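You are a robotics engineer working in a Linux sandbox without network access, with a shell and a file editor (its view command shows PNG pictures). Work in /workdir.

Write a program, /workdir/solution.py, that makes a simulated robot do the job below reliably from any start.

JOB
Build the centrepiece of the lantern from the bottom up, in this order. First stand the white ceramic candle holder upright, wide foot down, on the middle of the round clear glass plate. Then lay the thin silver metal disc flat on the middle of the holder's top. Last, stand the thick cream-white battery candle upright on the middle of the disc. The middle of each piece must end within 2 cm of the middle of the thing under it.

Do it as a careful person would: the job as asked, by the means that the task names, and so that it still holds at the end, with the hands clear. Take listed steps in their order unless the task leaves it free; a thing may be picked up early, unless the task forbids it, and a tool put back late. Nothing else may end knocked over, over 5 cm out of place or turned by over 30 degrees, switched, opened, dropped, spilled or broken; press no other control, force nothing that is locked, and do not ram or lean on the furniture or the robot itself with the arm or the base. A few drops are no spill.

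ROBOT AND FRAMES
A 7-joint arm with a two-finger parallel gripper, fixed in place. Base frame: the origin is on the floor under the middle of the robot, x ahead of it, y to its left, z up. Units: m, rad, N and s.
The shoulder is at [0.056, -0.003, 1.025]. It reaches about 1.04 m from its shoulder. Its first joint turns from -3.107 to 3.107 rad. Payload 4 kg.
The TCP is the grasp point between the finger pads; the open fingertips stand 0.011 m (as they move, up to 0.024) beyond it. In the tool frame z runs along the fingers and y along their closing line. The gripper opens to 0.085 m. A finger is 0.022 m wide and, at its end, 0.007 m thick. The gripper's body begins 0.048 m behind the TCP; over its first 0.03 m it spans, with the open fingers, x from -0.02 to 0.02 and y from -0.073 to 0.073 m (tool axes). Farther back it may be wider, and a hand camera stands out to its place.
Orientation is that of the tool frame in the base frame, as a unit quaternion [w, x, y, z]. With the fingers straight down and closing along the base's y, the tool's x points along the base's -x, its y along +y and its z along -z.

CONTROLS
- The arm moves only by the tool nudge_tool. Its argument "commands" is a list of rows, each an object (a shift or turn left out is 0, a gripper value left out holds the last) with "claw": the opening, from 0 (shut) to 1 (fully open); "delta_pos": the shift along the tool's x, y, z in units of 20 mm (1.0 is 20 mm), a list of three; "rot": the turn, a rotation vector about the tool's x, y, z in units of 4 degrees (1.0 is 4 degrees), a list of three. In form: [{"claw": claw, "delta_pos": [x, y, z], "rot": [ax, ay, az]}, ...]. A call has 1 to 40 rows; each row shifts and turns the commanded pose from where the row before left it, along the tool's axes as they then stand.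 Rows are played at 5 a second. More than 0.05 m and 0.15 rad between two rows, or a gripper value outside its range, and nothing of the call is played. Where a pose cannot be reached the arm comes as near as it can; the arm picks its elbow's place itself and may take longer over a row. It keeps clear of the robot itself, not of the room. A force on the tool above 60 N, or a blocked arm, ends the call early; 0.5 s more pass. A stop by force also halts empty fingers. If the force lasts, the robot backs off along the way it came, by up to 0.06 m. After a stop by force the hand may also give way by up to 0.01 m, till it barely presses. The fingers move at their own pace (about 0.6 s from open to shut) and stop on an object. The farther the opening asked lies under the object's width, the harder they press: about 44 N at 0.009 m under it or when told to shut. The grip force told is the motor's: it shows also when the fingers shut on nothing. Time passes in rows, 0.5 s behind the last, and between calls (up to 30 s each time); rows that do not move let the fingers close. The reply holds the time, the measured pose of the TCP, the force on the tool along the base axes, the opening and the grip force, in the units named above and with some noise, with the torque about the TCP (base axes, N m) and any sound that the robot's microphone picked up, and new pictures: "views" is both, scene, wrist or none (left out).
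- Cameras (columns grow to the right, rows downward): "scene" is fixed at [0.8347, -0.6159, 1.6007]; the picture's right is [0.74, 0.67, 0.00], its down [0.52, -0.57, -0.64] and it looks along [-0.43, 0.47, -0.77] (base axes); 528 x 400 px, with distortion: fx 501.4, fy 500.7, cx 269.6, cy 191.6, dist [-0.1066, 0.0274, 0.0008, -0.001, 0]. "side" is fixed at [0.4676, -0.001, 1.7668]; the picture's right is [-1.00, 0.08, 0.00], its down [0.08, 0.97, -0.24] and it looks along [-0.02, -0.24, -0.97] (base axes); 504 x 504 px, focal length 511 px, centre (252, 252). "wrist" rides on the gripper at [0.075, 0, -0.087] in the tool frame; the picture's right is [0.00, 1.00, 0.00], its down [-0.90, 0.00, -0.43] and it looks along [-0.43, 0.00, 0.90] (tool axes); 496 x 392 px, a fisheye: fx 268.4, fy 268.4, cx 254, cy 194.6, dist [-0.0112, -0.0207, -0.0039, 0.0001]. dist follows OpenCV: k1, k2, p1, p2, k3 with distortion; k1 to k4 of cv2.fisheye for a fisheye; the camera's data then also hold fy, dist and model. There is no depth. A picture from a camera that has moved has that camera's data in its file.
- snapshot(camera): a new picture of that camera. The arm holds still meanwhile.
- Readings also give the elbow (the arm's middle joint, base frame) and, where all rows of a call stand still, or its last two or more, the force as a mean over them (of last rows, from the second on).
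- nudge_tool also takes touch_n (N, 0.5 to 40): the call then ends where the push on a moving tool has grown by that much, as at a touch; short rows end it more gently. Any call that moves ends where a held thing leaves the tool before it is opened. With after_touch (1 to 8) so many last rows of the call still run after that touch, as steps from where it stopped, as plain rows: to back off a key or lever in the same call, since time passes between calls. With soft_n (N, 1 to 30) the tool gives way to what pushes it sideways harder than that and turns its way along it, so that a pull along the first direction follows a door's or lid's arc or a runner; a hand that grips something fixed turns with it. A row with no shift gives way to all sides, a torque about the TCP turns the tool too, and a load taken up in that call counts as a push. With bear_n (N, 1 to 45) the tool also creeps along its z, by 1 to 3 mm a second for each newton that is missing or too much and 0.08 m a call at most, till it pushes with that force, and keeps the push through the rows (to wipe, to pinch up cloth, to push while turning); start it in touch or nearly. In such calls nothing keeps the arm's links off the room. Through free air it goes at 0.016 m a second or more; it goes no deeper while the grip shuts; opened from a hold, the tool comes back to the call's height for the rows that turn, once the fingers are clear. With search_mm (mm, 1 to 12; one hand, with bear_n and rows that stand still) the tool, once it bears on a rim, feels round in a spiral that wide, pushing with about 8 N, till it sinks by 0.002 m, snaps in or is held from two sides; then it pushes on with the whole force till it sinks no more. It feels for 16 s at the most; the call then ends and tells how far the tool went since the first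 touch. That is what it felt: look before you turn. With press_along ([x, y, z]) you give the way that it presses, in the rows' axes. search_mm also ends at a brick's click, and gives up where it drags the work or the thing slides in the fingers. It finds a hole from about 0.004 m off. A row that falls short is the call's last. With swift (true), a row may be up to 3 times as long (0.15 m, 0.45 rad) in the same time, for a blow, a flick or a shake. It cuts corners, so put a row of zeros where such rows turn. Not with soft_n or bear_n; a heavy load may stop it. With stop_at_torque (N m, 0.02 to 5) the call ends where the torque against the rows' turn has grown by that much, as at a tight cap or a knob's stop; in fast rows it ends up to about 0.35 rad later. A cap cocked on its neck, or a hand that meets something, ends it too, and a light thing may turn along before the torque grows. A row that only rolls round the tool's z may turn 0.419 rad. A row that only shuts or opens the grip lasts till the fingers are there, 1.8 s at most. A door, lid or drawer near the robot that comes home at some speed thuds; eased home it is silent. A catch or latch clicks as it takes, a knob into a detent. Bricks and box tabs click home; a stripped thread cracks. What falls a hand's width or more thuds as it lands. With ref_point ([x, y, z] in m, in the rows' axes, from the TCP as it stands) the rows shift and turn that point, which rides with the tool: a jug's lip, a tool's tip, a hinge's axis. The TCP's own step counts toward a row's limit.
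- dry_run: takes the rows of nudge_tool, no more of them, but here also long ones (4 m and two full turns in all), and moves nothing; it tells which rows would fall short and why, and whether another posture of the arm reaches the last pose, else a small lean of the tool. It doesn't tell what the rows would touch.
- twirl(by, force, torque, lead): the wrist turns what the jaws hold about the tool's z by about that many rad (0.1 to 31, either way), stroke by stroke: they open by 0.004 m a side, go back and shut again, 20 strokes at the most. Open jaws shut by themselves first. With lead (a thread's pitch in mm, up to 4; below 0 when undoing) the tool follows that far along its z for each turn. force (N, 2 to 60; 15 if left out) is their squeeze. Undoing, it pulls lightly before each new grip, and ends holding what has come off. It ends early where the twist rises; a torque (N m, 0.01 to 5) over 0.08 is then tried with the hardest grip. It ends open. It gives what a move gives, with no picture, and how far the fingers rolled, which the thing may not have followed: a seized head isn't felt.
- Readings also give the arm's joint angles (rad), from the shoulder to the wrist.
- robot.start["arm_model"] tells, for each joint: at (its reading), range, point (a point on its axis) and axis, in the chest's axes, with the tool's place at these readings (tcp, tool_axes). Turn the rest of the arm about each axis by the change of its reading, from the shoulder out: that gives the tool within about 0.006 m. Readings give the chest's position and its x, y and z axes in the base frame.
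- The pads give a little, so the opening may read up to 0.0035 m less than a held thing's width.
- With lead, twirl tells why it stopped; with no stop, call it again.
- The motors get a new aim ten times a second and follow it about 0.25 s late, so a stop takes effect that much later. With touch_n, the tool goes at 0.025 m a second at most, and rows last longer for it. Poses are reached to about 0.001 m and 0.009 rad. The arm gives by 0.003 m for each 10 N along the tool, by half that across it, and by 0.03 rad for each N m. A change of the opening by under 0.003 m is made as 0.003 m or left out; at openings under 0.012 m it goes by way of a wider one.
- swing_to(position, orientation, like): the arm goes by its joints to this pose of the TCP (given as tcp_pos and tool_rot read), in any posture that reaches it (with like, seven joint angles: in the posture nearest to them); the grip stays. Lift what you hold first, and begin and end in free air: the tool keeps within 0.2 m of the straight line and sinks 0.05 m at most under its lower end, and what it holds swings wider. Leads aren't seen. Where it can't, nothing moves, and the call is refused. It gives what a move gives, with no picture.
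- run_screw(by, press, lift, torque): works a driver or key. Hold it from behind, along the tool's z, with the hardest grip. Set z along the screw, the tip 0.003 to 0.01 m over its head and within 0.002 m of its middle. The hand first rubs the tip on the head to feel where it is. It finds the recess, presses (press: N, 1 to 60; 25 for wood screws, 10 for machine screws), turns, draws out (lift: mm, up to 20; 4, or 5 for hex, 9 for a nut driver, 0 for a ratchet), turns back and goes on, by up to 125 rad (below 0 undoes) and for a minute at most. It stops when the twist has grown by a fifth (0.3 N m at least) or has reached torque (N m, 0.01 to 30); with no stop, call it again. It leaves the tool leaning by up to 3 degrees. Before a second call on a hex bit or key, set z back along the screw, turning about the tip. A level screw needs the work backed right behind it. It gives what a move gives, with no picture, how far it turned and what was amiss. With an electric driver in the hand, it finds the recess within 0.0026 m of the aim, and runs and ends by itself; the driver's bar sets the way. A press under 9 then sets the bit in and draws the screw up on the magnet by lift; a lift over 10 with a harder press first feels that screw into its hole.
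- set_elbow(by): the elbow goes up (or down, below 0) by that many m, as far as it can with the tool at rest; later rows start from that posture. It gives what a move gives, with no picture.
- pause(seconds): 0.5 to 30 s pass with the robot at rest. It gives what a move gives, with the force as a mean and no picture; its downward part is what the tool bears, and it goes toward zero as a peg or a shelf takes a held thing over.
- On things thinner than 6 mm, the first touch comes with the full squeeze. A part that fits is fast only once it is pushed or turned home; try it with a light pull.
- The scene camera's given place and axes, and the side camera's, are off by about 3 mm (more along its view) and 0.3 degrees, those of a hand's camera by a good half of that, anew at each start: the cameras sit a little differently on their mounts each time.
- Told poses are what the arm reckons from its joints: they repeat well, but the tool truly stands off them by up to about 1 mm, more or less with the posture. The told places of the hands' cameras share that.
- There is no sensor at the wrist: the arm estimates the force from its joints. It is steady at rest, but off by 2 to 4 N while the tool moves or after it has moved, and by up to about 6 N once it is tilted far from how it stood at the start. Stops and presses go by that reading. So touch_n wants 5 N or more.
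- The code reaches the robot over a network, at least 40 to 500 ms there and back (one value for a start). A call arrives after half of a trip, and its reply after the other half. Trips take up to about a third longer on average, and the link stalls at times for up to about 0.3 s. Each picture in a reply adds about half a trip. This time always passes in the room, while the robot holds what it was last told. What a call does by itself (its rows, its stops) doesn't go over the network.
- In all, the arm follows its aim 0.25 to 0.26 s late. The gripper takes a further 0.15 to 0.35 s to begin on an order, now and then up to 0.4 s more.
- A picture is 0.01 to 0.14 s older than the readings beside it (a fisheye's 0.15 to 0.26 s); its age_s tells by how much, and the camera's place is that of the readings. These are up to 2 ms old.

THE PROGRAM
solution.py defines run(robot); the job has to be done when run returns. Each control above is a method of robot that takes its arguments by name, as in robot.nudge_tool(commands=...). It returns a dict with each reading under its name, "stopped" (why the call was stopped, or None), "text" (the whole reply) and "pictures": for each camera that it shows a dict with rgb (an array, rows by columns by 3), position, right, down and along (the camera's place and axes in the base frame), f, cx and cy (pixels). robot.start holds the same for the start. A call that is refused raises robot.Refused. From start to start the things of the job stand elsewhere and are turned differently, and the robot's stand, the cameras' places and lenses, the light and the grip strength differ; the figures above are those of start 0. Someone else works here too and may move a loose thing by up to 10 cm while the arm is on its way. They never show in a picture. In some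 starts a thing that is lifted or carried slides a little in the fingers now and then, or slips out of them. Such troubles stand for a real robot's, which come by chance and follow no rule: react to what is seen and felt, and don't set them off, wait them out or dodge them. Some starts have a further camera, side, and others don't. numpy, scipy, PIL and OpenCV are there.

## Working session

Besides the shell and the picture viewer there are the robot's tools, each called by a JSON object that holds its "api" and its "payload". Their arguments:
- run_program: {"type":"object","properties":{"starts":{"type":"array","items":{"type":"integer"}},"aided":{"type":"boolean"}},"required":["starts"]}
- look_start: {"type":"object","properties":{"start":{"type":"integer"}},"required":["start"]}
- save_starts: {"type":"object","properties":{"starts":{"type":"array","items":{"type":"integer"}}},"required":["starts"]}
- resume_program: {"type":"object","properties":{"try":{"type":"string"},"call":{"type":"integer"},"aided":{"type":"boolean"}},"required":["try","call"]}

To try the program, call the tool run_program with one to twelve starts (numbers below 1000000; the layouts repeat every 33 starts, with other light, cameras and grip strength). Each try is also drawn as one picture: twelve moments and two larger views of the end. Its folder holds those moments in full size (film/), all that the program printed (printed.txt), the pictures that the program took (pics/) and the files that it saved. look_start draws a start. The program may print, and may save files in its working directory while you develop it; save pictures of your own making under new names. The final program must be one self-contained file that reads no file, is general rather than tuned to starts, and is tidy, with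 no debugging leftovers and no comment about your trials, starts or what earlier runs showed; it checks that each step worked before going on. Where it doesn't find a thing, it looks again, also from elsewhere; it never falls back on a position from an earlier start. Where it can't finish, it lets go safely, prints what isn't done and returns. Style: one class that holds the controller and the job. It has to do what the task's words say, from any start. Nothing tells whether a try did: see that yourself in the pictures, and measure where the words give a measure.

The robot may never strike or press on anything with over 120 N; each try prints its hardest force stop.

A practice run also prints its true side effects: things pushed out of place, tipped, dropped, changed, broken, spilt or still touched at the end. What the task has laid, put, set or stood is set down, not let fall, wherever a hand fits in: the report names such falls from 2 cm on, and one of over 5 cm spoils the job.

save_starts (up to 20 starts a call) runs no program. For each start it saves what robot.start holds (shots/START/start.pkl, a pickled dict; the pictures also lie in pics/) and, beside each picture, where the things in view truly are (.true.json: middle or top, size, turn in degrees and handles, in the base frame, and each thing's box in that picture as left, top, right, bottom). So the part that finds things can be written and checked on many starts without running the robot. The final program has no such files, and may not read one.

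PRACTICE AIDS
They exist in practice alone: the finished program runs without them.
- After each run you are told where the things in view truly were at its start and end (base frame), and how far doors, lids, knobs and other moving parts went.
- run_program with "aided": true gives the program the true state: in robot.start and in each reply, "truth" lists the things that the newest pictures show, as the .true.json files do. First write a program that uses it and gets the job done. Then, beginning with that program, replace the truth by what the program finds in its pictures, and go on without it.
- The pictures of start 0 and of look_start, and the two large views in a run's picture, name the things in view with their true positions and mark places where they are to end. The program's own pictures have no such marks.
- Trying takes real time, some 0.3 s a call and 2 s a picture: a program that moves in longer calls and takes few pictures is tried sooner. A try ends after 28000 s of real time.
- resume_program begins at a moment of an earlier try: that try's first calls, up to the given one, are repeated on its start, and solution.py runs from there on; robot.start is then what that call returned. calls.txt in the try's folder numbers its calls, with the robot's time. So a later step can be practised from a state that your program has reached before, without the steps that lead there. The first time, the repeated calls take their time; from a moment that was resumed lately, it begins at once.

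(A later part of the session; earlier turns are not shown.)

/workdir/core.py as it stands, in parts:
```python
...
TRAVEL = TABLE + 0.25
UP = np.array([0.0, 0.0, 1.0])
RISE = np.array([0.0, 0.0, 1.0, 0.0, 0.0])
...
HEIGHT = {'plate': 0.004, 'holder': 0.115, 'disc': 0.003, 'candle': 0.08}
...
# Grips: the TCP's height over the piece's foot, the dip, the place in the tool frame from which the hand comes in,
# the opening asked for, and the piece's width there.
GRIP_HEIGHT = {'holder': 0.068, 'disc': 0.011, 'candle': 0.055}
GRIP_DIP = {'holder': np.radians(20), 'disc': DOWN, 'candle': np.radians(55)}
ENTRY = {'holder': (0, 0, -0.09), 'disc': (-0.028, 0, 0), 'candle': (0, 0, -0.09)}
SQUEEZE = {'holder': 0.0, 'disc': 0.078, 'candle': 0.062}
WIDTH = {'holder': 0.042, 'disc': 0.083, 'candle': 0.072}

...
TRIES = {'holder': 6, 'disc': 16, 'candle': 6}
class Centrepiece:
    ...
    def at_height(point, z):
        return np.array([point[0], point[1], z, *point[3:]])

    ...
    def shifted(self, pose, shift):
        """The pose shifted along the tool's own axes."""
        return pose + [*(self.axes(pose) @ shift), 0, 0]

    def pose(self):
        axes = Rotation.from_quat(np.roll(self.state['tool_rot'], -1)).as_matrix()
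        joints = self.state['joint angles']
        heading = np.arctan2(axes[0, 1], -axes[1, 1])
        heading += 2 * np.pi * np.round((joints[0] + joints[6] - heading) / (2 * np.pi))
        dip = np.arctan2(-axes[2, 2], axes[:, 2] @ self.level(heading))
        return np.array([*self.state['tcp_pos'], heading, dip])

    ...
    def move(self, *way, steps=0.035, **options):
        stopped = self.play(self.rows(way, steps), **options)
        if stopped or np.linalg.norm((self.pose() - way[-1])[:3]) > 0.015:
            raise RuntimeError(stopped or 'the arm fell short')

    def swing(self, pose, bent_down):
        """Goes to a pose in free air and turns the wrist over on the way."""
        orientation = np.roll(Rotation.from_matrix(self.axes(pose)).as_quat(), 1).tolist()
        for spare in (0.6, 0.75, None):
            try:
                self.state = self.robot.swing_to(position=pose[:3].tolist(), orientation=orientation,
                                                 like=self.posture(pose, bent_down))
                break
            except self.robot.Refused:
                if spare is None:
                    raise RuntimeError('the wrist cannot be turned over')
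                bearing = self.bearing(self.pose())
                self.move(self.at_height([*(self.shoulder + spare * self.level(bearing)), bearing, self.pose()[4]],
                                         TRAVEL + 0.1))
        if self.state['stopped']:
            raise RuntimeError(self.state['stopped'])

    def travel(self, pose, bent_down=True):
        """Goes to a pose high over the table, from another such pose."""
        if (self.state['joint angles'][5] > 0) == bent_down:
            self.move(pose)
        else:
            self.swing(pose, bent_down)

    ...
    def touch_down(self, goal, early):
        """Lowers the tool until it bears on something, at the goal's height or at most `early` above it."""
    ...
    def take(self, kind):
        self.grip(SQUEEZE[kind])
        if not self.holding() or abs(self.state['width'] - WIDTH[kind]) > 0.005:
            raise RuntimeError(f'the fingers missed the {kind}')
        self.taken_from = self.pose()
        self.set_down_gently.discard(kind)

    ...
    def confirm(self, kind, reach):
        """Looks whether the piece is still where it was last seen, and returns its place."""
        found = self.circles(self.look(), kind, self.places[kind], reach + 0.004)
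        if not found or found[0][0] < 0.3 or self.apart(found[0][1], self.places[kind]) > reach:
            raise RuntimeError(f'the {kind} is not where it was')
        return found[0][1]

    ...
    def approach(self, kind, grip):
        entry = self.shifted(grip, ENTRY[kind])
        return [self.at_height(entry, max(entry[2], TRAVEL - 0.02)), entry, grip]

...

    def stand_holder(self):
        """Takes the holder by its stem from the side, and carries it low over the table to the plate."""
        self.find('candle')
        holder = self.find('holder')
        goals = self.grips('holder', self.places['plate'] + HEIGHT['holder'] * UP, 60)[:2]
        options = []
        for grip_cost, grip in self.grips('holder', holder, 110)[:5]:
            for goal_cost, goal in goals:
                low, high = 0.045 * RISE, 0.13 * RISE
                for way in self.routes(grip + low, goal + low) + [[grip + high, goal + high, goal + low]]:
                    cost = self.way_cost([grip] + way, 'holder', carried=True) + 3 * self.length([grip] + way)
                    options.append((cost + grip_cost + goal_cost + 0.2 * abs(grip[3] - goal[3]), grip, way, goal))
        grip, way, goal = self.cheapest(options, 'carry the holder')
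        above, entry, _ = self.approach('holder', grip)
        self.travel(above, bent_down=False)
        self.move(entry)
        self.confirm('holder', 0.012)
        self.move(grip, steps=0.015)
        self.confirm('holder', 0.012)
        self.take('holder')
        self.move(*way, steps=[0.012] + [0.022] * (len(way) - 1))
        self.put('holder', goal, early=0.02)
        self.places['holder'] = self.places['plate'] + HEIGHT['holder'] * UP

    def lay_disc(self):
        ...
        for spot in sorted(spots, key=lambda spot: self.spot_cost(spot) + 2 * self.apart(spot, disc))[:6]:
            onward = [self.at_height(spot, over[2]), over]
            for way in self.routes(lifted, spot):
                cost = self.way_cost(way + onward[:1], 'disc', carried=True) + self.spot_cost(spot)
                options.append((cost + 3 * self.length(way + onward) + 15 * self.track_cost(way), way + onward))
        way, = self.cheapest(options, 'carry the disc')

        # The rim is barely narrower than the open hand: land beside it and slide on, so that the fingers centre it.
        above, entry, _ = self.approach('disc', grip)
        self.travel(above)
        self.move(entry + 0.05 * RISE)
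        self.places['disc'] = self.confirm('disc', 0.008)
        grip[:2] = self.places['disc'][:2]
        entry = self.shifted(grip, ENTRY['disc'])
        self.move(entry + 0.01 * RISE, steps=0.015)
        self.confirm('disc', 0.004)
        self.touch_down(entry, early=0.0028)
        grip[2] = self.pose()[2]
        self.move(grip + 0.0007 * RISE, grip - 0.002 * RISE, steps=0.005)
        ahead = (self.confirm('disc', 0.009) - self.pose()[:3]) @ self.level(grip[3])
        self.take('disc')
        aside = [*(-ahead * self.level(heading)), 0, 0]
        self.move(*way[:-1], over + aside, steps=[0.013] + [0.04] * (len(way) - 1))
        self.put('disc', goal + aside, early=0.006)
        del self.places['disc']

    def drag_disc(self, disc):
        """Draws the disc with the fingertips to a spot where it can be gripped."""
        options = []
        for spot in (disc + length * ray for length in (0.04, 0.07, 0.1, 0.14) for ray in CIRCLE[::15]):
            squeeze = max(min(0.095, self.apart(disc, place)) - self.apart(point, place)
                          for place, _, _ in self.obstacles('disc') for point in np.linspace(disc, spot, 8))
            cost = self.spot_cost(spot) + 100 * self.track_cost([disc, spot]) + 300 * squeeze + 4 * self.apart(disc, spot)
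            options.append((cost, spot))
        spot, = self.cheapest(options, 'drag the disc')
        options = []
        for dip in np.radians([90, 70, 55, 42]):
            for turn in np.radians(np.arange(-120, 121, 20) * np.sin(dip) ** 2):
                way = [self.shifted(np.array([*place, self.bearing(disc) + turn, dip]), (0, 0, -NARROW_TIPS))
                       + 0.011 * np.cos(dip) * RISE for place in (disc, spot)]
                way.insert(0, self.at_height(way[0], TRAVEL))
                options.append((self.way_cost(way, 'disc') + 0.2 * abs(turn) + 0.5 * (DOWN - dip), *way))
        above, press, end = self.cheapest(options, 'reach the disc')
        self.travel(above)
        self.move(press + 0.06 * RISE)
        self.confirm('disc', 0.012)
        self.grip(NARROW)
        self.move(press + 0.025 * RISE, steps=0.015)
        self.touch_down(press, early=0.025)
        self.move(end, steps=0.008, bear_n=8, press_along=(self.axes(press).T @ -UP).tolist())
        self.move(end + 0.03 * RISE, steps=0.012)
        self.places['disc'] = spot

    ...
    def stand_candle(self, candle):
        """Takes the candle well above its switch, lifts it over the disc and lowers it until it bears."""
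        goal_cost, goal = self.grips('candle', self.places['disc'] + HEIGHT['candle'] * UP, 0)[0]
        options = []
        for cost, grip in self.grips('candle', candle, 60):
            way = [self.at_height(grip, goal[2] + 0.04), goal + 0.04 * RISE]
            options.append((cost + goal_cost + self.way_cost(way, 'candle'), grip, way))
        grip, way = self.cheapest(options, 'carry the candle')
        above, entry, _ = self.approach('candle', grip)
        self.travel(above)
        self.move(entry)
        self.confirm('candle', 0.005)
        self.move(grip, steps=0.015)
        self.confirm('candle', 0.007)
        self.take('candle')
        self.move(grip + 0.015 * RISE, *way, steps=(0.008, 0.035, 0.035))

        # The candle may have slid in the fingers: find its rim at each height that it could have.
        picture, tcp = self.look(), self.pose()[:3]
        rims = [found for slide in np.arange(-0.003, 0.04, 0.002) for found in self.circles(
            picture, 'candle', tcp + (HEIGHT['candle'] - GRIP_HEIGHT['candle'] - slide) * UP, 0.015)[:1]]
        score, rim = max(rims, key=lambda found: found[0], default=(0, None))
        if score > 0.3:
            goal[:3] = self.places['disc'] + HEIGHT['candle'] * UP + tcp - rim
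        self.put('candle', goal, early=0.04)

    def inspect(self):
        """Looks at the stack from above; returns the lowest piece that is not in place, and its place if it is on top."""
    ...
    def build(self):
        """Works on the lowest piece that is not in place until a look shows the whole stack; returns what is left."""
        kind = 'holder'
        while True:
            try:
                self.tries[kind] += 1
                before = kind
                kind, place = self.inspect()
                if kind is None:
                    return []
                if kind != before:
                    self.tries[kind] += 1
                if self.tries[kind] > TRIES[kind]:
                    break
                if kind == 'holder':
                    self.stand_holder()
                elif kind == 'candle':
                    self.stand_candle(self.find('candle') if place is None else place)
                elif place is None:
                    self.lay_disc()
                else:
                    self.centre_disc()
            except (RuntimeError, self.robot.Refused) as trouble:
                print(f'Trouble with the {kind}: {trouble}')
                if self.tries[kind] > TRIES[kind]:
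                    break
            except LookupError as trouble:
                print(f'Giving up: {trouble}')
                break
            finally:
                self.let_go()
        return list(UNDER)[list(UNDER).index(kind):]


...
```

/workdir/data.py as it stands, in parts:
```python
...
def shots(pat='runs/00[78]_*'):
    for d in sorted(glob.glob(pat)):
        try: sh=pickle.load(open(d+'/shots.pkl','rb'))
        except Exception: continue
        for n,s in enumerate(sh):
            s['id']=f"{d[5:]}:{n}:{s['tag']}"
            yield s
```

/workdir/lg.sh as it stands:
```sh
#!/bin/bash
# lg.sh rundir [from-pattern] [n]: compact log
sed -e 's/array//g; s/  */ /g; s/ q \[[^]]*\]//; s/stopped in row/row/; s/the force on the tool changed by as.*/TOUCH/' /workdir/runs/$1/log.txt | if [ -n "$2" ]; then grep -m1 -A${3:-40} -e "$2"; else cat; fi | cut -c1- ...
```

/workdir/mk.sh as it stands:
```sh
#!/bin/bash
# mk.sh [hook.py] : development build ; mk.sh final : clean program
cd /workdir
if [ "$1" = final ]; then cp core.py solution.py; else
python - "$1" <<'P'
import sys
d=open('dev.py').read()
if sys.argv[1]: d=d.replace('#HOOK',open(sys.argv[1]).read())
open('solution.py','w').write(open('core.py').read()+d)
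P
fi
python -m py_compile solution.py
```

View /workdir/runs/012_start1/film.png

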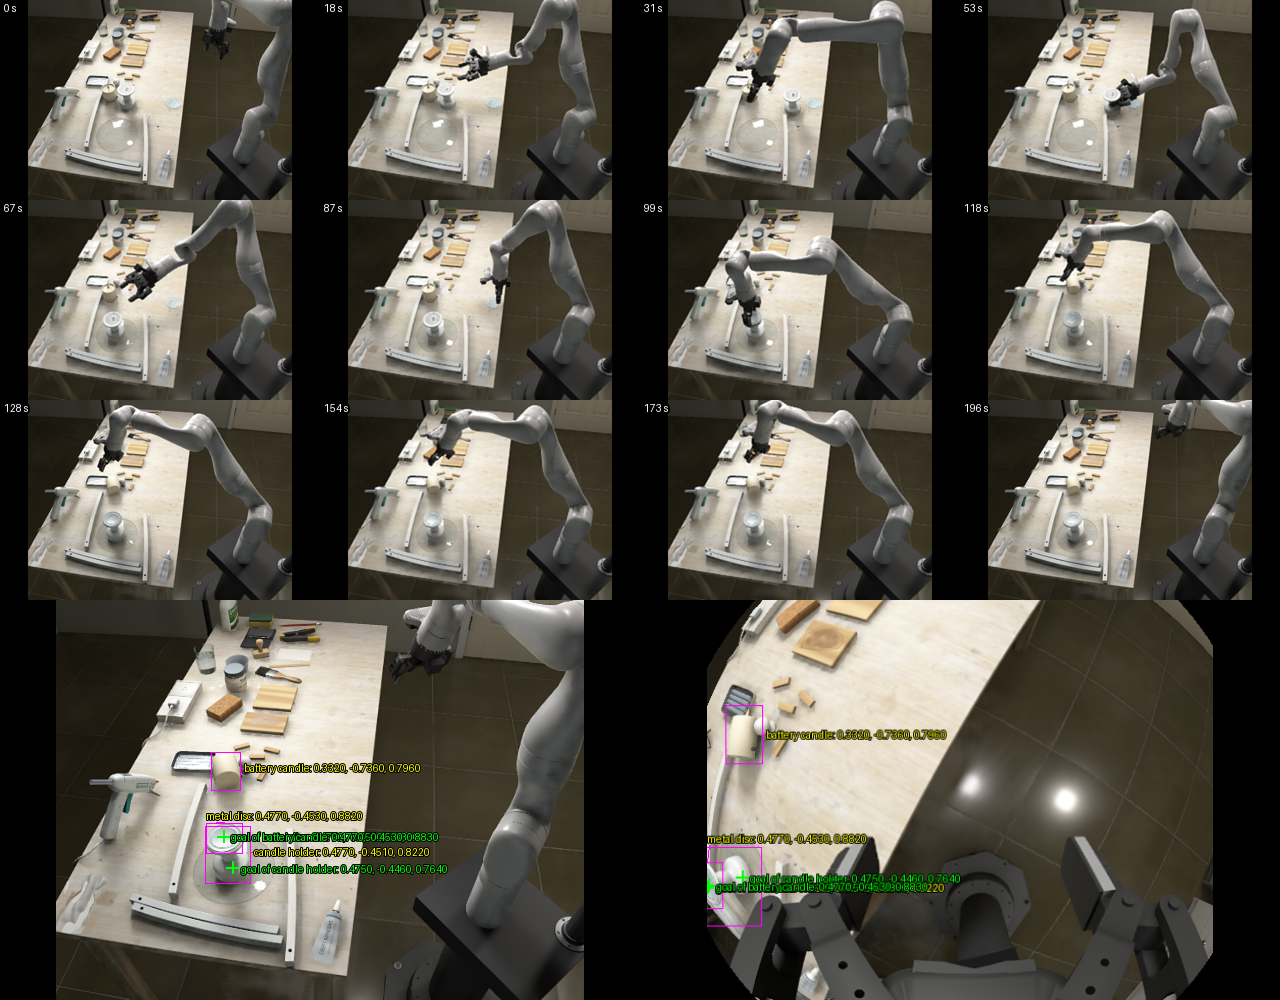

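```bash
cd /workdir; ./lg.sh 012_start5 "plan carry the candle" 16; echo; ./lg.sh 012_start5 "confirm holder" 4;  echo; ./lg.sh 012_start8 "## drag" 42 | grep -v locate; ./lg.sh 012_start8 "plan carry the candle" 16
cat > sh.py <<'E'
import pickle,sys,cv2,numpy as np
ims=[]
for a in sys.argv[1:]:
    d,ids=a.split(':'); sh=pickle.load(open(f'runs/{d}/shots.pkl','rb'))
    for i in ids.split(','):
        im=cv2.resize(sh[int(i)]['pic']['rgb'][:,:,::-1],(372,294),interpolation=cv2.INTER_AREA)
        cv2.putText(im,f"{d.split('start')[1]} #{i}",(5,18),0,0.6,(0,0,255),2); ims.append(im)
n=min(4,len(ims))
while len(ims)%n: ims.append(ims[0]*0)
cv2.imwrite('v/a.png',np.vstack([np.hstack(ims[k:k+n]) for k in range(0,len(ims),n)]))
E
```

```text
 plan carry the candle 0.36 [([0.303,-0.754,0.815,-1.259,0.96]),([[0.303,-0.754,0.977,-1.259,0.96],[0.449,-0.548,0.977,-0.953,0.96]])]
 play 1 [] [ 0.2867 -0.7063 0.993 -1.2652 0.9554] F [0.9, -1.7, -0.4] w 0.0851 0.2 t 112.0 
 play 3 [] [ 0.2874 -0.7047 0.8854 -1.2563 0.9605] F [0.7, -2.4, 0.0] w 0.0851 0.0 t 113.9 
 look #18 wrist stand_candle/confirm/confirm
 confirm candle (0.79, ([-0.8, 0.8]), ([ 3.4, -0.6])) (([ 0.299, -0.753, 0.811]), 0)
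 play 6 [] [ 0.3034 -0.7548 0.8155 -1.2555 0.9601] F [0.9, -2.1, 0.7] w 0.0851 0.0 t 116.0 
 look #19 wrist stand_candle/confirm/confirm
 confirm candle (0.58, ([-0.8, 0.8]), ([ 3.4, -0.6])) (([ 0.299, -0.753, 0.811]), 0)
 play 1 [] [ 0.3029 -0.7549 0.8151 -1.2555 0.9601] F [1.2, -2.5, -0.5] w 0.0716 31.7 t 117.4 
 play 15 [] [ 0.4488 -0.5478 0.9782 -0.959 0.9618] F [-0.3, -2.3, -0.8] w 0.0716 32.4 t 121.0 
 look #20 wrist run/build/stand_candle
 play 18 ['touch_n'] [ 0.4486 -0.5508 0.9419 -0.9485 0.9556] F [0.8, -2.4, -1.4] w 0.0716 31.9 t 125.5 
 touch above -8.1 [ 0.448 -0.55 0.95 -0.9534 0.9599]
## Trouble with the candle: nothing was felt under the hand
 play 12 [] [ 0.3026 -0.754 0.8544 -1.2545 0.9623] F [1.6, -1.6, -2.1] w 0.0716 31.9 t 128.7 
 play 20 ['touch_n'] [ 0.3035 -0.7555 0.8151 -1.2523 0.9613] F [1.4, -1.7, -0.2] w 0.0716 32.0 t 133.0 row 18: TOUCH
 touch above 0.0 [ 0.3029 -0.7549 0.8151 -1.2555 0.9601]

 confirm holder (0.15, ([15.2, 3.2]), ([45., 87.])) (([ 0.131, -0.548, 0.818]), 0)
## Trouble with the holder: the holder is not where it was
 play 1 [] [ 0.0853 -0.4236 0.8583 -0.4821 0.3508] F [-0.9, -2.9, 1.0] w 0.0851 0.1 t 23.4 
 play 12 [] [ 0.0108 -0.3843 1.0113 -0.4858 0.3555] F [-0.3, -3.1, 0.5] w 0.0851 0.0 t 26.4 
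 swing [ 0.4273 -0.5269 1.0695 -0.962 1.1345] [-1. 0.5 0. 1.2 -0. 1. -0. ]

## drag
 plan drag the disc -83.0 [([0.021,-0.653,0.763])]
 plan reach the disc 0.31 [([0.047,-0.737,1.01,-1.588,0.96]),([0.047,-0.737,0.788,-1.588,0.96]),([0.021,-0.64,0.788,-1.588,0.96])]
 play 2 [] [ 0.0475 -0.7367 1.0102 -1.5872 0.9635] F [0.3, 2.2, -1.5] w 0.0852 0.1 t 62.4 
 play 5 [] [ 0.0472 -0.7369 0.8482 -1.5887 0.9577] F [-0.6, 0.3, 0.8] w 0.0852 0.0 t 64.4 
 look #12 wrist drag_disc/confirm/confirm
 confirm disc (0.86, ([-0.8, -0.8]), ([-0.1, 3.4])) (([ 0.046, -0.754, 0.762]), 0)
 play 1 [] [ 0.0473 -0.7367 0.8482 -1.5955 0.9573] F [-1.0, 0.8, -0.3] w 0.0196 0.0 t 66.6 
 play 3 [] [ 0.0467 -0.7361 0.8132 -1.5882 0.9617] F [-0.6, 2.5, 0.3] w 0.0196 0.1 t 68.0 
 play 17 ['touch_n'] [ 0.047 -0.7377 0.7863 -1.5864 0.9635] F [1.3, 1.6, 0.9] w 0.0196 0.0 t 72.2 row 17: TOUCH
 touch above -1.8 [ 0.0469 -0.7366 0.7881 -1.5884 0.9599]
 play 13 ['bear_n', 'press_along'] [ 0.0219 -0.6458 0.786 -1.582 0.9367] F [0.7, -3.3, 8.0] w 0.0192 0.1 t 75.6 
 play 3 [] [ 0.0211 -0.6333 0.8101 -1.5973 0.9734] F [-0.8, 0.8, 0.6] w 0.0196 0.0 t 76.9 
 play 12 [] [ 0.0221 -0.5842 1.0104 -1.5957 0.9764] F [-2.1, 0.4, -1.4] w 0.0196 0.1 t 80.3 
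 play 1 [] [ 0.0221 -0.5839 1.0099 -1.5957 0.9764] F [-2.1, 0.3, -1.3] w 0.0852 0.0 t 82.0 
 play 14 [] [ 0.4883 -0.4556 1.0693 -0.8152 1.1394] F [-0.3, 0.1, 1.5] w 0.0852 0.0 t 85.6 
 look #13 wrist inspect/find/look_over
INSPECT ('disc', None) {'holder': 2, 'disc': 2, 'candle': 0} [(([ 0.51 , -0.479, 0.822]), 0), (([-0.025, -0.698, 0.762]), 0), (([ 0.417, -0.714, 0.811]), 0), (([ 0.51 , -0.482, 0.762]), 0)]
 play 7 [] [ 0.3915 -0.6578 1.0152 -1.1044 0.9927] F [-1.5, -0.1, -0.3] w 0.0852 0.1 t 88.6 
 look #14 wrist lay_disc/find/look_over
 play 11 [] [ 0.0223 -0.6219 1.019 -1.6282 1.1358] F [-0.3, -0.1, -0.1] w 0.0852 0.0 t 92.2 
 look #15 wrist lay_disc/find/look_over
 play 2 [] [-0.0201 -0.6645 1.0192 -1.6916 1.1395] F [-0.3, 1.7, 0.8] w 0.0852 0.1 t 93.9 
 look #16 wrist lay_disc/find/look_over
 grips disc [(100.7, 0.5), (100.7, 0.3), (100.8, 0.7)]
## drag
 plan drag the disc -102.92 [([-0.035,-0.657,0.763])]
 plan reach the disc 0.17 [([-0.023,-0.687,1.01,-1.691,1.222]),([-0.023,-0.687,0.788,-1.691,1.222]),([-0.034,-0.649,0.788,-1.691,1.222])]
 play 1 [] [-0.0234 -0.6879 1.0108 -1.689 1.2176] F [0.6, -0.6, -0.2] w 0.0852 0.1 t 95.6 
 play 5 [] [-0.0227 -0.6874 0.8488 -1.6902 1.216 ] F [1.6, 0.1, 1.0] w 0.0852 0.1 t 97.4 
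 look #17 wrist drag_disc/confirm/confirm
 confirm disc (0.89, ([-0.8, 0.8]), ([-0.1, 3.6])) (([-0.025, -0.698, 0.762]), 0)
 play 1 [] [-0.0227 -0.687 0.8482 -1.6969 1.2234] F [1.1, -0.2, -1.5] w 0.0196 0.1 t 99.6 
 play 3 [] [-0.0232 -0.6874 0.8127 -1.6883 1.222 ] F [0.2, 0.5, -0.9] w 0.0196 0.0 t 101.0 
 play 17 ['touch_n'] [-0.023 -0.6876 0.7897 -1.6883 1.222 ] F [0.1, 0.2, 2.1] w 0.0196 0.0 t 104.4 row 13: TOUCH
 touch above 1.3 [-0.0233 -0.6874 0.7884 -1.6913 1.2217]
 plan carry the candle 0.3 [([0.417,-0.709,0.815,-0.929,0.96]),([[0.417,-0.709,0.977,-0.929,0.96],[0.511,-0.479,0.977,-0.816,0.96]])]
 play 2 [] [ 0.3861 -0.6671 0.9891 -0.9384 0.9624] F [-0.4, -0.3, 0.8] w 0.0852 0.0 t 157.9 
 play 3 [] [ 0.3868 -0.6682 0.8899 -0.9312 0.9539] F [-2.5, 1.1, 2.5] w 0.0852 0.1 t 159.3 
 look #26 wrist stand_candle/confirm/confirm
 confirm candle (0.73, ([-1.6, -3.2]), ([-1.3, 2.1])) (([ 0.417, -0.714, 0.811]), 0)
 play 7 [] [ 0.4172 -0.7076 0.8157 -0.9208 0.9618] F [-1.5, 1.4, 2.0] w 0.0852 0.0 t 162.7 
 look #27 wrist stand_candle/confirm/confirm
 confirm candle (0.65, ([-2.4, -4. ]), ([-2.1, 1.3])) (([ 0.417, -0.714, 0.811]), 0)
 play 1 [] [ 0.417 -0.7078 0.8162 -0.9223 0.9604] F [-1.4, 1.8, 4.2] w 0.0716 33.1 t 165.3 
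 play 15 [] [ 0.5112 -0.4797 0.9763 -0.8181 0.9652] F [-0.5, 1.1, 0.1] w 0.0716 33.2 t 169.1 
 look #28 wrist run/build/stand_candle
 play 21 ['touch_n'] [ 0.5089 -0.478 0.9398 -0.8203 0.9548] F [-0.7, -0.6, 2.6] w 0.0716 33.2 t 173.4 row 15: TOUCH
 play 11 ['touch_n'] [ 0.5082 -0.479 0.9393 -0.8098 0.9597] F [-1.1, 0.9, 0.2] w 0.0716 33.5 t 175.7 row 8: TOUCH
 touch above 3.3 [ 0.5081 -0.4784 0.936 -0.8162 0.9599]
 play 1 [] [ 0.5083 -0.4789 0.9392 -0.8093 0.962 ] F [-0.8, 0.8, -0.5] w 0.0848 0.0 t 177.1 
 play 9 [] [ 0.4725 -0.4416 1.0133 -0.8098 0.9597] F [0.8, 1.1, 0.4] w 0.0848 0.0 t 179.7 
 play 2 [] [ 0.4878 -0.4563 1.0701 -0.8148 1.1344] F [-0.7, 0.2, 1.2] w 0.0848 0.0 t 181.7 
```

```bash
cd /workdir; python - <<'E'
s=open('core.py').read()
def rep(a,b):
    global s
    assert s.count(a)==1,(s.count(a),a); s=s.replace(a,b)
rep("'disc': (-0.028, 0, 0), 'candle': (0, 0, -0.09)}","'disc': (-0.028, 0, -0.01), 'candle': (0, 0, -0.06)}")
rep('''    def swing(self, pose''','''    def creep(self, pose):
        """A slow move that ends at any touch."""
        self.move(pose, steps=0.005, touch_n=15)

    def swing(self, pose''')
rep('''        return [self.at_height(entry, max(entry[2], TRAVEL - 0.02)), entry, grip]''','''        return [self.at_height(entry, max(entry[2] + 0.05, TRAVEL)), entry, grip]''')
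rep('''    def stand_holder(self):''','''    def reach_for(self, kind, grip):
        """Brings the open hand to the entry of a grip, looking on the way; returns the grip as the close look has it."""
        above, entry, _ = self.approach(kind, grip)
        self.travel(above, bent_down=kind != 'holder')
        self.move(entry + 0.045 * RISE, steps=0.025)
        self.places[kind] = self.confirm(kind, 0.012)
        grip = np.array([*self.places[kind][:2], *grip[2:]])
        self.creep(self.shifted(grip, ENTRY[kind]))
        self.confirm(kind, SLACK[kind])
        return grip

    def stand_holder(self):''')
rep("WIDTH = {","SLACK = {'holder': 0.012, 'disc': 0.004, 'candle': 0.004}\nWIDTH = {")
rep("# the opening asked for, and the piece's width there.","# the opening asked for, how far the piece may be off for the open fingers to pass it, and its width between them.")
rep('''        above, entry, _ = self.approach('holder', grip)
        self.travel(above, bent_down=False)
        self.move(entry)
        self.confirm('holder', 0.012)
        self.move(grip, steps=0.015)
''','''        self.move(self.reach_for('holder', grip), steps=0.012)
''')
rep('''        above, entry, _ = self.approach('disc', grip)
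        self.travel(above)
        self.move(entry + 0.05 * RISE)
        self.places['disc'] = self.confirm('disc', 0.008)
        grip[:2] = self.places['disc'][:2]
        entry = self.shifted(grip, ENTRY['disc'])
        self.move(entry + 0.01 * RISE, steps=0.015)
        self.confirm('disc', 0.004)
        self.touch_down(entry, early=0.0028)
''','''        grip = self.reach_for('disc', grip)
        self.touch_down(self.at_height(self.shifted(grip, ENTRY['disc']), grip[2]), early=0.0028)
''')
rep('''        above, entry, _ = self.approach('candle', grip)
        self.travel(above)
        self.move(entry)
        self.confirm('candle', 0.005)
        self.move(grip, steps=0.015)
        self.confirm('candle', 0.007)
        self.take('candle')
        self.move(grip + 0.015 * RISE, *way, steps=(0.008, 0.035, 0.035))
''','''        self.creep(self.reach_for('candle', grip))
        self.confirm('candle', 0.007)
        self.take('candle')
        self.move(self.pose() + 0.015 * RISE, *way, steps=(0.008, 0.045, 0.045))
''')
rep('''for slide in np.arange(-0.003, 0.04, 0.002)''','''for slide in np.arange(0, 0.04, 0.003)''')
rep('''            goal[:3] = self.places['disc'] + HEIGHT['candle'] * UP + tcp - rim''','''            goal[:2] += (tcp - rim)[:2]''')
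rep('''+ 300 * squeeze +''','''+ 300 * max(0, squeeze) +''')
a=s.index("        kind = 'holder'\n        while True:"); b=s.index("                if kind == 'holder':\n                    self.stand_holder()")
s=s[:a]+'''        kind = 'holder'
        for _ in range(sum(TRIES.values())):
            try:
                kind, place = self.inspect()
                if kind is None:
                    return []
                if self.tries[kind] == TRIES[kind]:
                    break
                self.tries[kind] += 1
'''+s[b:]
rep('''                if self.tries[kind] > TRIES[kind]:
                    break
            except Look''','''            except Look''')
open('core.py','w').write(s)
E
./mk.sh
```

```text
(no output)
```

{"api": "run_program", "payload": {"starts": [10,11,12,13,14,15,16,18], "aided": true}}

```text
start 10: the program ran to its end; ended at 44 s after 38 calls; force stops 0; side effects: none; picture: runs/013_start10/film.png
truly, at the start (base frame, m): candle holder middle [0.026, -0.68, 0.818], turned -153.0 degrees; round glass plate top [0.439, -0.482, 0.764], turned -45.0 degrees; metal disc middle [0.139, -0.485, 0.762], turned 95.0 degrees; battery candle middle [0.266, -0.633, 0.811], turned -51.0 degrees; metal disc top [0.139, -0.485, 0.763], turned 95.0 degrees; small wooden block middle [0.212, -0.714, 0.765], turned 35.0 degrees; adhesive tube cap middle [0.307, -0.24, 0.779], turned -54.0 degrees; wooden slat middle [0.367, -0.34, 0.773], turned 56.0 degrees; small wooden block middle [0.135, -0.785, 0.765], turned -57.0 degrees; small wooden block middle [0.186, -0.787, 0.765], turned -37.0 degrees; wooden finial middle [0.269, -0.778, 0.785], turned -45.0 degrees; round glass plate middle [0.439, -0.482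, 0.762], turned -45.0 degrees; craft adhesive tube middle [0.357, -0.203, 0.771], turned -54.0 degrees
truly, at the end (base frame, m): candle holder middle [0.026, -0.68, 0.818], turned -153.0 degrees; round glass plate top [0.439, -0.482, 0.764], turned -45.0 degrees; metal disc middle [0.139, -0.485, 0.762], turned 95.0 degrees; battery candle middle [0.266, -0.633, 0.811], turned -51.0 degrees; metal disc top [0.139, -0.485, 0.763], turned 95.0 degrees; wooden slat middle [0.367, -0.34, 0.773], turned 56.0 degrees; small wooden block middle [0.212, -0.714, 0.765], turned 35.0 degrees; adhesive tube cap middle [0.307, -0.24, 0.779], turned -54.0 degrees; round glass plate middle [0.439, -0.482, 0.762], turned -45.0 degrees; small wooden block middle [0.135, -0.785, 0.765], turned -57.0 degrees; small wooden block middle [0.186, -0.787, 0.765], turned -37.0 degrees; wooden finial middle [0.269, -0.778, 0.785], turned -45.0 degrees; craft adhesive tube middle [0.357, -0.203, 0.771], turned -54.0 degrees
truly, parts that move: loaded glue stick slides from 0 (shut) to 134 (open) mm: 0 at the start, 0 to 0 on the way, 0 at the end; battery candle button slides from 0 (shut) to 3 (open) mm: -0 at the start, -0 to -0 on the way, -0 at the end; glue gun trigger turns from 0 (shut) to 20 (open) degrees: -0 at the start, -0 to -0 on the way, -0 at the end
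Giving up: the holder is nowhere to be seen
left ['holder', 'disc', 'candle'] t 44

start 11: the program ran to its end; ended at 155 s after 80 calls; force stops 0; side effects: none; picture: runs/013_start11/film.png
truly, at the start (base frame, m): candle holder middle [0.456, -0.235, 0.818], turned 84.0 degrees; round glass plate top [0.651, -0.03, 0.764], turned 0.0 degrees; metal disc middle [0.405, -0.493, 0.762], turned -146.0 degrees; battery candle middle [0.691, -0.254, 0.811], turned 146.0 degrees; metal disc top [0.405, -0.493, 0.763], turned -146.0 degrees; wooden slat middle [0.5, 0.019, 0.773], turned 101.0 degrees; round glass plate middle [0.651, -0.03, 0.762], turned 0.0 degrees; adhesive tube cap middle [0.387, 0.047, 0.779], turned -9.0 degrees; battery candle button middle [0.723, -0.276, 0.778], slid to -0.0 (shut 0.0, open 0.003); small wooden block middle [0.655, -0.355, 0.765], turned 80.0 degrees; wooden slat middle [0.791, -0.105, 0.773], turned 96.0 degrees; craft adhesive tube middle [0.396, 0.109, 0.771], turned -9.0 degrees; wooden slat middle [0.685, 0.115, 0.773], turned -5.0 degrees; wooden finial middle [0.74, -0.36, 0.785], turned 0.0 degrees; wooden slat middle [0.671, 0.137, 0.773], turned -5.0 degrees; small wooden block middle [0.688, -0.425, 0.765], turned 8.0 degrees
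truly, at the end (base frame, m): candle holder middle [0.652, -0.029, 0.822], turned 91.0 degrees; round glass plate top [0.651, -0.03, 0.764], turned 0.0 degrees; metal disc middle [0.652, -0.031, 0.882], turned -149.0 degrees; battery candle middle [0.65, -0.031, 0.935], turned 165.0 degrees; metal disc top [0.652, -0.031, 0.883], turned -149.0 degrees; battery candle button middle [0.687, -0.041, 0.901], slid to -0.0 (shut 0.0, open 0.003); round glass plate middle [0.651, -0.03, 0.762], turned 0.0 degrees; wooden slat middle [0.5, 0.019, 0.773], turned 101.0 degrees; wooden slat middle [0.685, 0.115, 0.773], turned -5.0 degrees; wooden slat middle [0.671, 0.137, 0.773], turned -5.0 degrees; wooden slat middle [0.791, -0.105, 0.773], turned 96.0 degrees; adhesive tube cap middle [0.387, 0.047, 0.779], turned -9.0 degrees; craft adhesive tube middle [0.396, 0.109, 0.771], turned -9.0 degrees; loaded glue stick middle [0.983, -0.13, 0.918], slid to 0.0 (shut 0.0, open 0.134); small wooden block middle [0.655, -0.355, 0.765], turned 80.0 degrees; hot glue gun middle [0.971, -0.169, 0.792], turned 74.0 degrees
truly, parts that move: battery candle button slides from 0 (shut) to 3 (open) mm: -0 at the start, -0 to -0 on the way, -0 at the end; loaded glue stick slides from 0 (shut) to 134 (open) mm: 0 at the start, 0 to 0 on the way, 0 at the end; glue gun trigger turns from 0 (shut) to 20 (open) degrees: -0 at the start, -0 to -0 on the way, -0 at the end
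Trouble with the disc: stopped in row 13: the held thing left the tool; the commanded pose
left [] t 155

start 12: the program ran to its end; ended at 160 s after 71 calls; force stops 0; side effects: candle holder broken; slat was pushed out of place; candle holder was dropped, not set down; candle holder was let fall 6080 cm into its place; picture: runs/013_start12/film.png
truly, at the start (base frame, m): candle holder middle [0.424, -0.292, 0.818], turned -98.0 degrees; round glass plate top [0.651, -0.03, 0.764], turned 0.0 degrees; metal disc middle [0.458, -0.487, 0.762], turned -137.0 degrees; battery candle middle [0.631, -0.254, 0.811], turned 5.0 degrees; metal disc top [0.458, -0.487, 0.763], turned -137.0 degrees; wooden slat middle [0.5, 0.019, 0.773], turned 101.0 degrees; adhesive tube cap middle [0.387, 0.047, 0.779], turned -9.0 degrees; craft adhesive tube middle [0.396, 0.109, 0.771], turned -9.0 degrees; round glass plate middle [0.651, -0.03, 0.762], turned 0.0 degrees; wooden slat middle [0.685, 0.115, 0.773], turned -5.0 degrees; wooden slat middle [0.671, 0.137, 0.773], turned -5.0 degrees; wooden slat middle [0.791, -0.105, 0.773], turned 96.0 degrees
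truly, at the end (base frame, m): round glass plate top [0.653, -0.029, 0.764], turned 0.0 degrees; metal disc middle [0.458, -0.487, 0.762], turned -137.0 degrees; battery candle middle [0.631, -0.254, 0.811], turned 5.0 degrees; metal disc top [0.458, -0.487, 0.763], turned -137.0 degrees; wooden finial middle [0.74, -0.36, 0.785], turned 0.0 degrees; small wooden block middle [0.655, -0.355, 0.765], turned 80.0 degrees; spare glue stick middle [0.865, -0.356, 0.77], turned 93.0 degrees; small wooden block middle [0.688, -0.425, 0.765], turned 8.0 degrees; wooden slat middle [0.791, -0.105, 0.773], turned 96.0 degrees; spare glue stick middle [0.866, -0.369, 0.77], turned 94.0 degrees; spare glue stick middle [0.866, -0.382, 0.77], turned 94.0 degrees; glue stick tray middle [0.865, -0.375, 0.768], turned 4.0 degrees; loaded glue stick middle [0.983, -0.13, 0.918], slid to 0.0 (shut 0.0, open 0.134); spare glue stick middle [0.866, -0.396, 0.77], turned 94.0 degrees; small wooden block middle [0.745, -0.465, 0.765], turned 30.0 degrees; hot glue gun middle [0.971, -0.169, 0.792], turned 74.0 degrees
truly, parts that move: loaded glue stick slides from 0 (shut) to 134 (open) mm: 0 at the start, 0 to 0 on the way, 0 at the end; battery candle button slides from 0 (shut) to 3 (open) mm: -0 at the start, -0 to -0 on the way, -0 at the end; glue gun stand turns from 0 (shut) to 120 (open) degrees: -0 at the start, -0 to -0 on the way, -0 at the end; glue gun trigger turns from 0 (shut) to 20 (open) degrees: -0 at the start, -0 to -0 on the way, -0 at the end
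Trouble with the holder: the holder is not where it was
Trouble with the holder: something is in the way under the hand
Giving up: the holder is nowhere to be seen
left ['holder', 'disc', 'candle'] t 159

start 13: the program ran to its end; ended at 110 s after 58 calls; force stops 0; side effects: none; picture: runs/013_start13/film.png
truly, at the start (base frame, m): candle holder middle [0.328, -0.612, 0.818], turned 158.0 degrees; round glass plate top [0.51, -0.482, 0.764], turned -45.0 degrees; metal disc middle [0.205, -0.486, 0.762], turned 144.0 degrees; battery candle middle [0.417, -0.714, 0.811], turned -45.0 degrees; metal disc top [0.205, -0.486, 0.763], turned 144.0 degrees; adhesive tube cap middle [0.378, -0.24, 0.779], turned -54.0 degrees; wooden slat middle [0.438, -0.34, 0.773], turned 56.0 degrees; small wooden block middle [0.283, -0.714, 0.765], turned 35.0 degrees; craft adhesive tube middle [0.428, -0.203, 0.771], turned -54.0 degrees; battery candle button middle [0.39, -0.686, 0.778], slid to -0.0 (shut 0.0, open 0.003)
truly, at the end (base frame, m): candle holder middle [0.515, -0.481, 0.822], turned 178.0 degrees; round glass plate top [0.51, -0.482, 0.764], turned -45.0 degrees; metal disc middle [0.52, -0.478, 0.882], turned 145.0 degrees; battery candle middle [0.522, -0.479, 0.935], turned -37.0 degrees; metal disc top [0.52, -0.478, 0.883], turned 145.0 degrees; battery candle button middle [0.491, -0.455, 0.901], slid to -0.0 (shut 0.0, open 0.003); round glass plate middle [0.51, -0.482, 0.762], turned -45.0 degrees; wooden slat middle [0.438, -0.34, 0.773], turned 56.0 degrees; wooden slat middle [0.636, -0.403, 0.773], turned -50.0 degrees; wooden slat middle [0.642, -0.378, 0.773], turned -50.0 degrees; wooden slat middle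 [0.556, -0.633, 0.773], turned 51.0 degrees; adhesive tube cap middle [0.378, -0.24, 0.779], turned -54.0 degrees; craft adhesive tube middle [0.428, -0.203, 0.771], turned -54.0 degrees; loaded glue stick middle [0.674, -0.787, 0.918], slid to 0.0 (shut 0.0, open 0.134); hot glue gun middle [0.638, -0.806, 0.792], turned 29.0 degrees; small wooden block middle [0.283, -0.714, 0.765], turned 35.0 degrees
truly, parts that move: battery candle button slides from 0 (shut) to 3 (open) mm: -0 at the start, -0 to -0 on the way, -0 at the end; loaded glue stick slides from 0 (shut) to 134 (open) mm: 0 at the start, 0 to 0 on the way, 0 at the end; glue gun trigger turns from 0 (shut) to 20 (open) degrees: -0 at the start, -0 to -0 on the way, -0 at the end; glue gun stand turns from 0 (shut) to 120 (open) degrees: -0 at the start, -0 to -0 on the way, -0 at the end
left [] t 110

start 14: the program ran to its end; ended at 247 s after 135 calls; force stops 0; side effects: none; picture: runs/013_start14/film.png
truly, at the start (base frame, m): candle holder middle [0.501, -0.442, 0.818], turned -1.0 degrees; round glass plate top [0.601, -0.08, 0.764], turned 0.0 degrees; metal disc middle [0.332, -0.363, 0.762], turned 7.0 degrees; battery candle middle [0.7, -0.31, 0.811], turned 0.0 degrees; metal disc top [0.332, -0.363, 0.763], turned 7.0 degrees; wooden slat middle [0.45, -0.031, 0.773], turned 101.0 degrees; adhesive tube cap middle [0.337, -0.003, 0.779], turned -9.0 degrees; craft adhesive tube middle [0.346, 0.059, 0.771], turned -9.0 degrees; wooden slat middle [0.621, 0.087, 0.773], turned -5.0 degrees; wooden slat middle [0.635, 0.065, 0.773], turned -5.0 degrees; round glass plate middle [0.601, -0.08, 0.762], turned 0.0 degrees; wooden slat middle [0.741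, -0.155, 0.773], turned 96.0 degrees
truly, at the end (base frame, m): candle holder middle [0.601, -0.078, 0.822], turned 44.0 degrees; round glass plate top [0.601, -0.08, 0.764], turned 0.0 degrees; metal disc middle [0.602, -0.077, 0.882], turned 51.0 degrees; battery candle middle [0.606, -0.076, 0.935], turned -14.0 degrees; metal disc top [0.602, -0.077, 0.883], turned 51.0 degrees; round glass plate middle [0.601, -0.08, 0.762], turned 0.0 degrees; wooden slat middle [0.45, -0.031, 0.773], turned 101.0 degrees; wooden slat middle [0.635, 0.065, 0.773], turned -5.0 degrees; wooden slat middle [0.621, 0.087, 0.773], turned -5.0 degrees; wooden slat middle [0.741, -0.155, 0.773], turned 96.0 degrees; adhesive tube cap middle [0.337, -0.003, 0.779], turned -9.0 degrees; craft adhesive tube middle [0.346, 0.059, 0.771], turned -9.0 degrees; loaded glue stick middle [0.933, -0.18, 0.918], slid to 0.0 (shut 0.0, open 0.134); hot glue gun middle [0.921, -0.219, 0.792], turned 74.0 degrees; small wooden block middle [0.605, -0.405, 0.765], turned 80.0 degrees
truly, parts that move: battery candle button slides from 0 (shut) to 3 (open) mm: -0 at the start, -0 to -0 on the way, -0 at the end; loaded glue stick slides from 0 (shut) to 134 (open) mm: 0 at the start, 0 to 0 on the way, 0 at the end; glue gun trigger turns from 0 (shut) to 20 (open) degrees: -0 at the start, -0 to -0 on the way, -0 at the end; glue gun stand turns from 0 (shut) to 120 (open) degrees: -0 at the start, -0 to -0 on the way, -0 at the end
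Trouble with the holder: the holder is not where it was
Trouble with the holder: something is in the way under the hand
Trouble with the disc: stopped in row 11: the held thing left the tool; the commanded pose
Trouble with the disc: stopped in row 7: the held thing left the tool; the commanded pose 
left [] t 247

start 15: the program ran to its end; ended at 128 s after 74 calls; force stops 0; side effects: none; picture: runs/013_start15/film.png
truly, at the start (base frame, m): candle holder middle [0.372, -0.58, 0.818], turned -61.0 degrees; round glass plate top [0.51, -0.482, 0.764], turned -45.0 degrees; metal disc middle [0.066, -0.684, 0.762], turned -96.0 degrees; battery candle middle [0.417, -0.714, 0.811], turned -45.0 degrees; metal disc top [0.066, -0.684, 0.763], turned -96.0 degrees; adhesive tube cap middle [0.378, -0.24, 0.779], turned -54.0 degrees; wooden slat middle [0.438, -0.34, 0.773], turned 56.0 degrees; craft adhesive tube middle [0.428, -0.203, 0.771], turned -54.0 degrees; round glass plate middle [0.51, -0.482, 0.762], turned -45.0 degrees; wooden slat middle [0.636, -0.403, 0.773], turned -50.0 degrees; wooden slat middle [0.642, -0.378, 0.773], turned -50.0 degrees
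truly, at the end (base frame, m): candle holder middle [0.514, -0.482, 0.822], turned -46.0 degrees; round glass plate top [0.51, -0.482, 0.764], turned -45.0 degrees; metal disc middle [0.516, -0.48, 0.882], turned -97.0 degrees; battery candle middle [0.52, -0.481, 0.935], turned -28.0 degrees; metal disc top [0.516, -0.48, 0.883], turned -97.0 degrees; round glass plate middle [0.51, -0.482, 0.762], turned -45.0 degrees; wooden slat middle [0.438, -0.34, 0.773], turned 56.0 degrees; wooden slat middle [0.636, -0.403, 0.773], turned -50.0 degrees; wooden slat middle [0.642, -0.378, 0.773], turned -50.0 degrees; wooden slat middle [0.556, -0.633, 0.773], turned 51.0 degrees; adhesive tube cap middle [0.378, -0.24, 0.779], turned -54.0 degrees; craft adhesive tube middle [0.428, -0.203, 0.771], turned -54.0 degrees; loaded glue stick middle [0.674, -0.787, 0.918], slid to 0.0 (shut 0.0, open 0.134); hot glue gun middle [0.638, -0.806, 0.792], turned 29.0 degrees; small wooden block middle [0.283, -0.714, 0.765], turned 35.0 degrees
truly, parts that move: loaded glue stick slides from 0 (shut) to 134 (open) mm: 0 at the start, 0 to 0 on the way, 0 at the end; glue gun trigger turns from 0 (shut) to 20 (open) degrees: -0 at the start, -0 to -0 on the way, -0 at the end; battery candle button slides from 0 (shut) to 3 (open) mm: -0 at the start, -0 to -0 on the way, -0 at the end; glue gun stand turns from 0 (shut) to 120 (open) degrees: -0 at the start, -0 to -0 on the way, -0 at the end
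drag
left [] t 128

start 16: the program ran to its end; ended at 118 s after 57 calls; force stops 0; side effects: none; picture: runs/013_start16/film.png
truly, at the start (base frame, m): candle holder middle [0.313, -0.585, 0.818], turned 152.0 degrees; round glass plate top [0.51, -0.482, 0.764], turned -45.0 degrees; metal disc middle [0.149, -0.6, 0.762], turned 47.0 degrees; battery candle middle [0.417, -0.714, 0.811], turned -45.0 degrees; metal disc top [0.149, -0.6, 0.763], turned 47.0 degrees; adhesive tube cap middle [0.378, -0.24, 0.779], turned -54.0 degrees; wooden slat middle [0.438, -0.34, 0.773], turned 56.0 degrees; craft adhesive tube middle [0.428, -0.203, 0.771], turned -54.0 degrees; small wooden block middle [0.283, -0.714, 0.765], turned 35.0 degrees; round glass plate middle [0.51, -0.482, 0.762], turned -45.0 degrees; battery candle button middle [0.39, -0.686, 0.778], slid to -0.0 (shut 0.0, open 0.003)
truly, at the end (base frame, m): candle holder middle [0.516, -0.481, 0.822], turned 173.0 degrees; round glass plate top [0.51, -0.482, 0.764], turned -45.0 degrees; metal disc middle [0.519, -0.478, 0.882], turned 48.0 degrees; battery candle middle [0.52, -0.475, 0.935], turned -28.0 degrees; metal disc top [0.519, -0.478, 0.883], turned 48.0 degrees; battery candle button middle [0.486, -0.457, 0.901], slid to -0.0 (shut 0.0, open 0.003); round glass plate middle [0.51, -0.482, 0.762], turned -45.0 degrees; wooden slat middle [0.438, -0.34, 0.773], turned 56.0 degrees; wooden slat middle [0.636, -0.403, 0.773], turned -50.0 degrees; wooden slat middle [0.642, -0.378, 0.773], turned -50.0 degrees; wooden slat middle [0.556, -0.633, 0.773], turned 51.0 degrees; adhesive tube cap middle [0.378, -0.24, 0.779], turned -54.0 degrees; craft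 adhesive tube middle [0.428, -0.203, 0.771], turned -54.0 degrees; loaded glue stick middle [0.674, -0.787, 0.918], slid to 0.0 (shut 0.0, open 0.134); hot glue gun middle [0.638, -0.806, 0.792], turned 29.0 degrees; small wooden block middle [0.283, -0.714, 0.765], turned 35.0 degrees
truly, parts that move: battery candle button slides from 0 (shut) to 3 (open) mm: -0 at the start, -0 to -0 on the way, -0 at the end; loaded glue stick slides from 0 (shut) to 134 (open) mm: 0 at the start, 0 to 0 on the way, 0 at the end; glue gun trigger turns from 0 (shut) to 20 (open) degrees: -0 at the start, -0 to -0 on the way, -0 at the end; glue gun stand turns from 0 (shut) to 120 (open) degrees: -0 at the start, -0 to -0 on the way, -0 at the end
left [] t 117

start 18: the program ran to its end; ended at 150 s after 72 calls; force stops 0; side effects: none; picture: runs/013_start18/film.png
truly, at the start (base frame, m): candle holder middle [0.298, -0.61, 0.818], turned -50.0 degrees; round glass plate top [0.439, -0.482, 0.764], turned -45.0 degrees; metal disc middle [0.078, -0.636, 0.762], turned 79.0 degrees; battery candle middle [0.347, -0.714, 0.811], turned -45.0 degrees; metal disc top [0.078, -0.636, 0.763], turned 79.0 degrees; wooden slat middle [0.367, -0.34, 0.773], turned 56.0 degrees; adhesive tube cap middle [0.307, -0.24, 0.779], turned -54.0 degrees; craft adhesive tube middle [0.357, -0.203, 0.771], turned -54.0 degrees; round glass plate middle [0.439, -0.482, 0.762], turned -45.0 degrees; small wooden block middle [0.212, -0.714, 0.765], turned 35.0 degrees; wooden slat middle [0.565, -0.403, 0.773], turned -50.0 degrees
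truly, at the end (base frame, m): candle holder middle [0.44, -0.482, 0.822], turned -12.0 degrees; round glass plate top [0.439, -0.482, 0.764], turned -45.0 degrees; metal disc middle [0.445, -0.478, 0.882], turned 80.0 degrees; battery candle middle [0.449, -0.48, 0.935], turned -38.0 degrees; metal disc top [0.445, -0.478, 0.883], turned 80.0 degrees; battery candle button middle [0.418, -0.456, 0.901], slid to -0.0 (shut 0.0, open 0.003); round glass plate middle [0.439, -0.482, 0.762], turned -45.0 degrees; wooden slat middle [0.367, -0.34, 0.773], turned 56.0 degrees; wooden slat middle [0.565, -0.403, 0.773], turned -50.0 degrees; wooden slat middle [0.572, -0.378, 0.773], turned -50.0 degrees; wooden slat middle [0.486, -0.633, 0.773], turned 51.0 degrees; adhesive tube cap middle [0.307, -0.24, 0.779], turned -54.0 degrees; craft adhesive tube middle [0.357, -0.203, 0.771], turned -54.0 degrees; loaded glue stick middle [0.603, -0.787, 0.918], slid to 0.0 (shut 0.0, open 0.134); hot glue gun middle [0.568, -0.806, 0.792], turned 29.0 degrees; small wooden block middle [0.212, -0.714, 0.765], turned 35.0 degrees
truly, parts that move: loaded glue stick slides from 0 (shut) to 134 (open) mm: 0 at the start, 0 to 0 on the way, 0 at the end; battery candle button slides from 0 (shut) to 3 (open) mm: -0 at the start, -0 to -0 on the way, -0 at the end; glue gun trigger turns from 0 (shut) to 20 (open) degrees: -0 at the start, -0 to -0 on the way, -0 at the end; glue gun stand turns from 0 (shut) to 120 (open) degrees: -0 at the start, -0 to -0 on the way, -0 at the end
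Trouble with the holder: the holder is not where it was
left [] t 150
```

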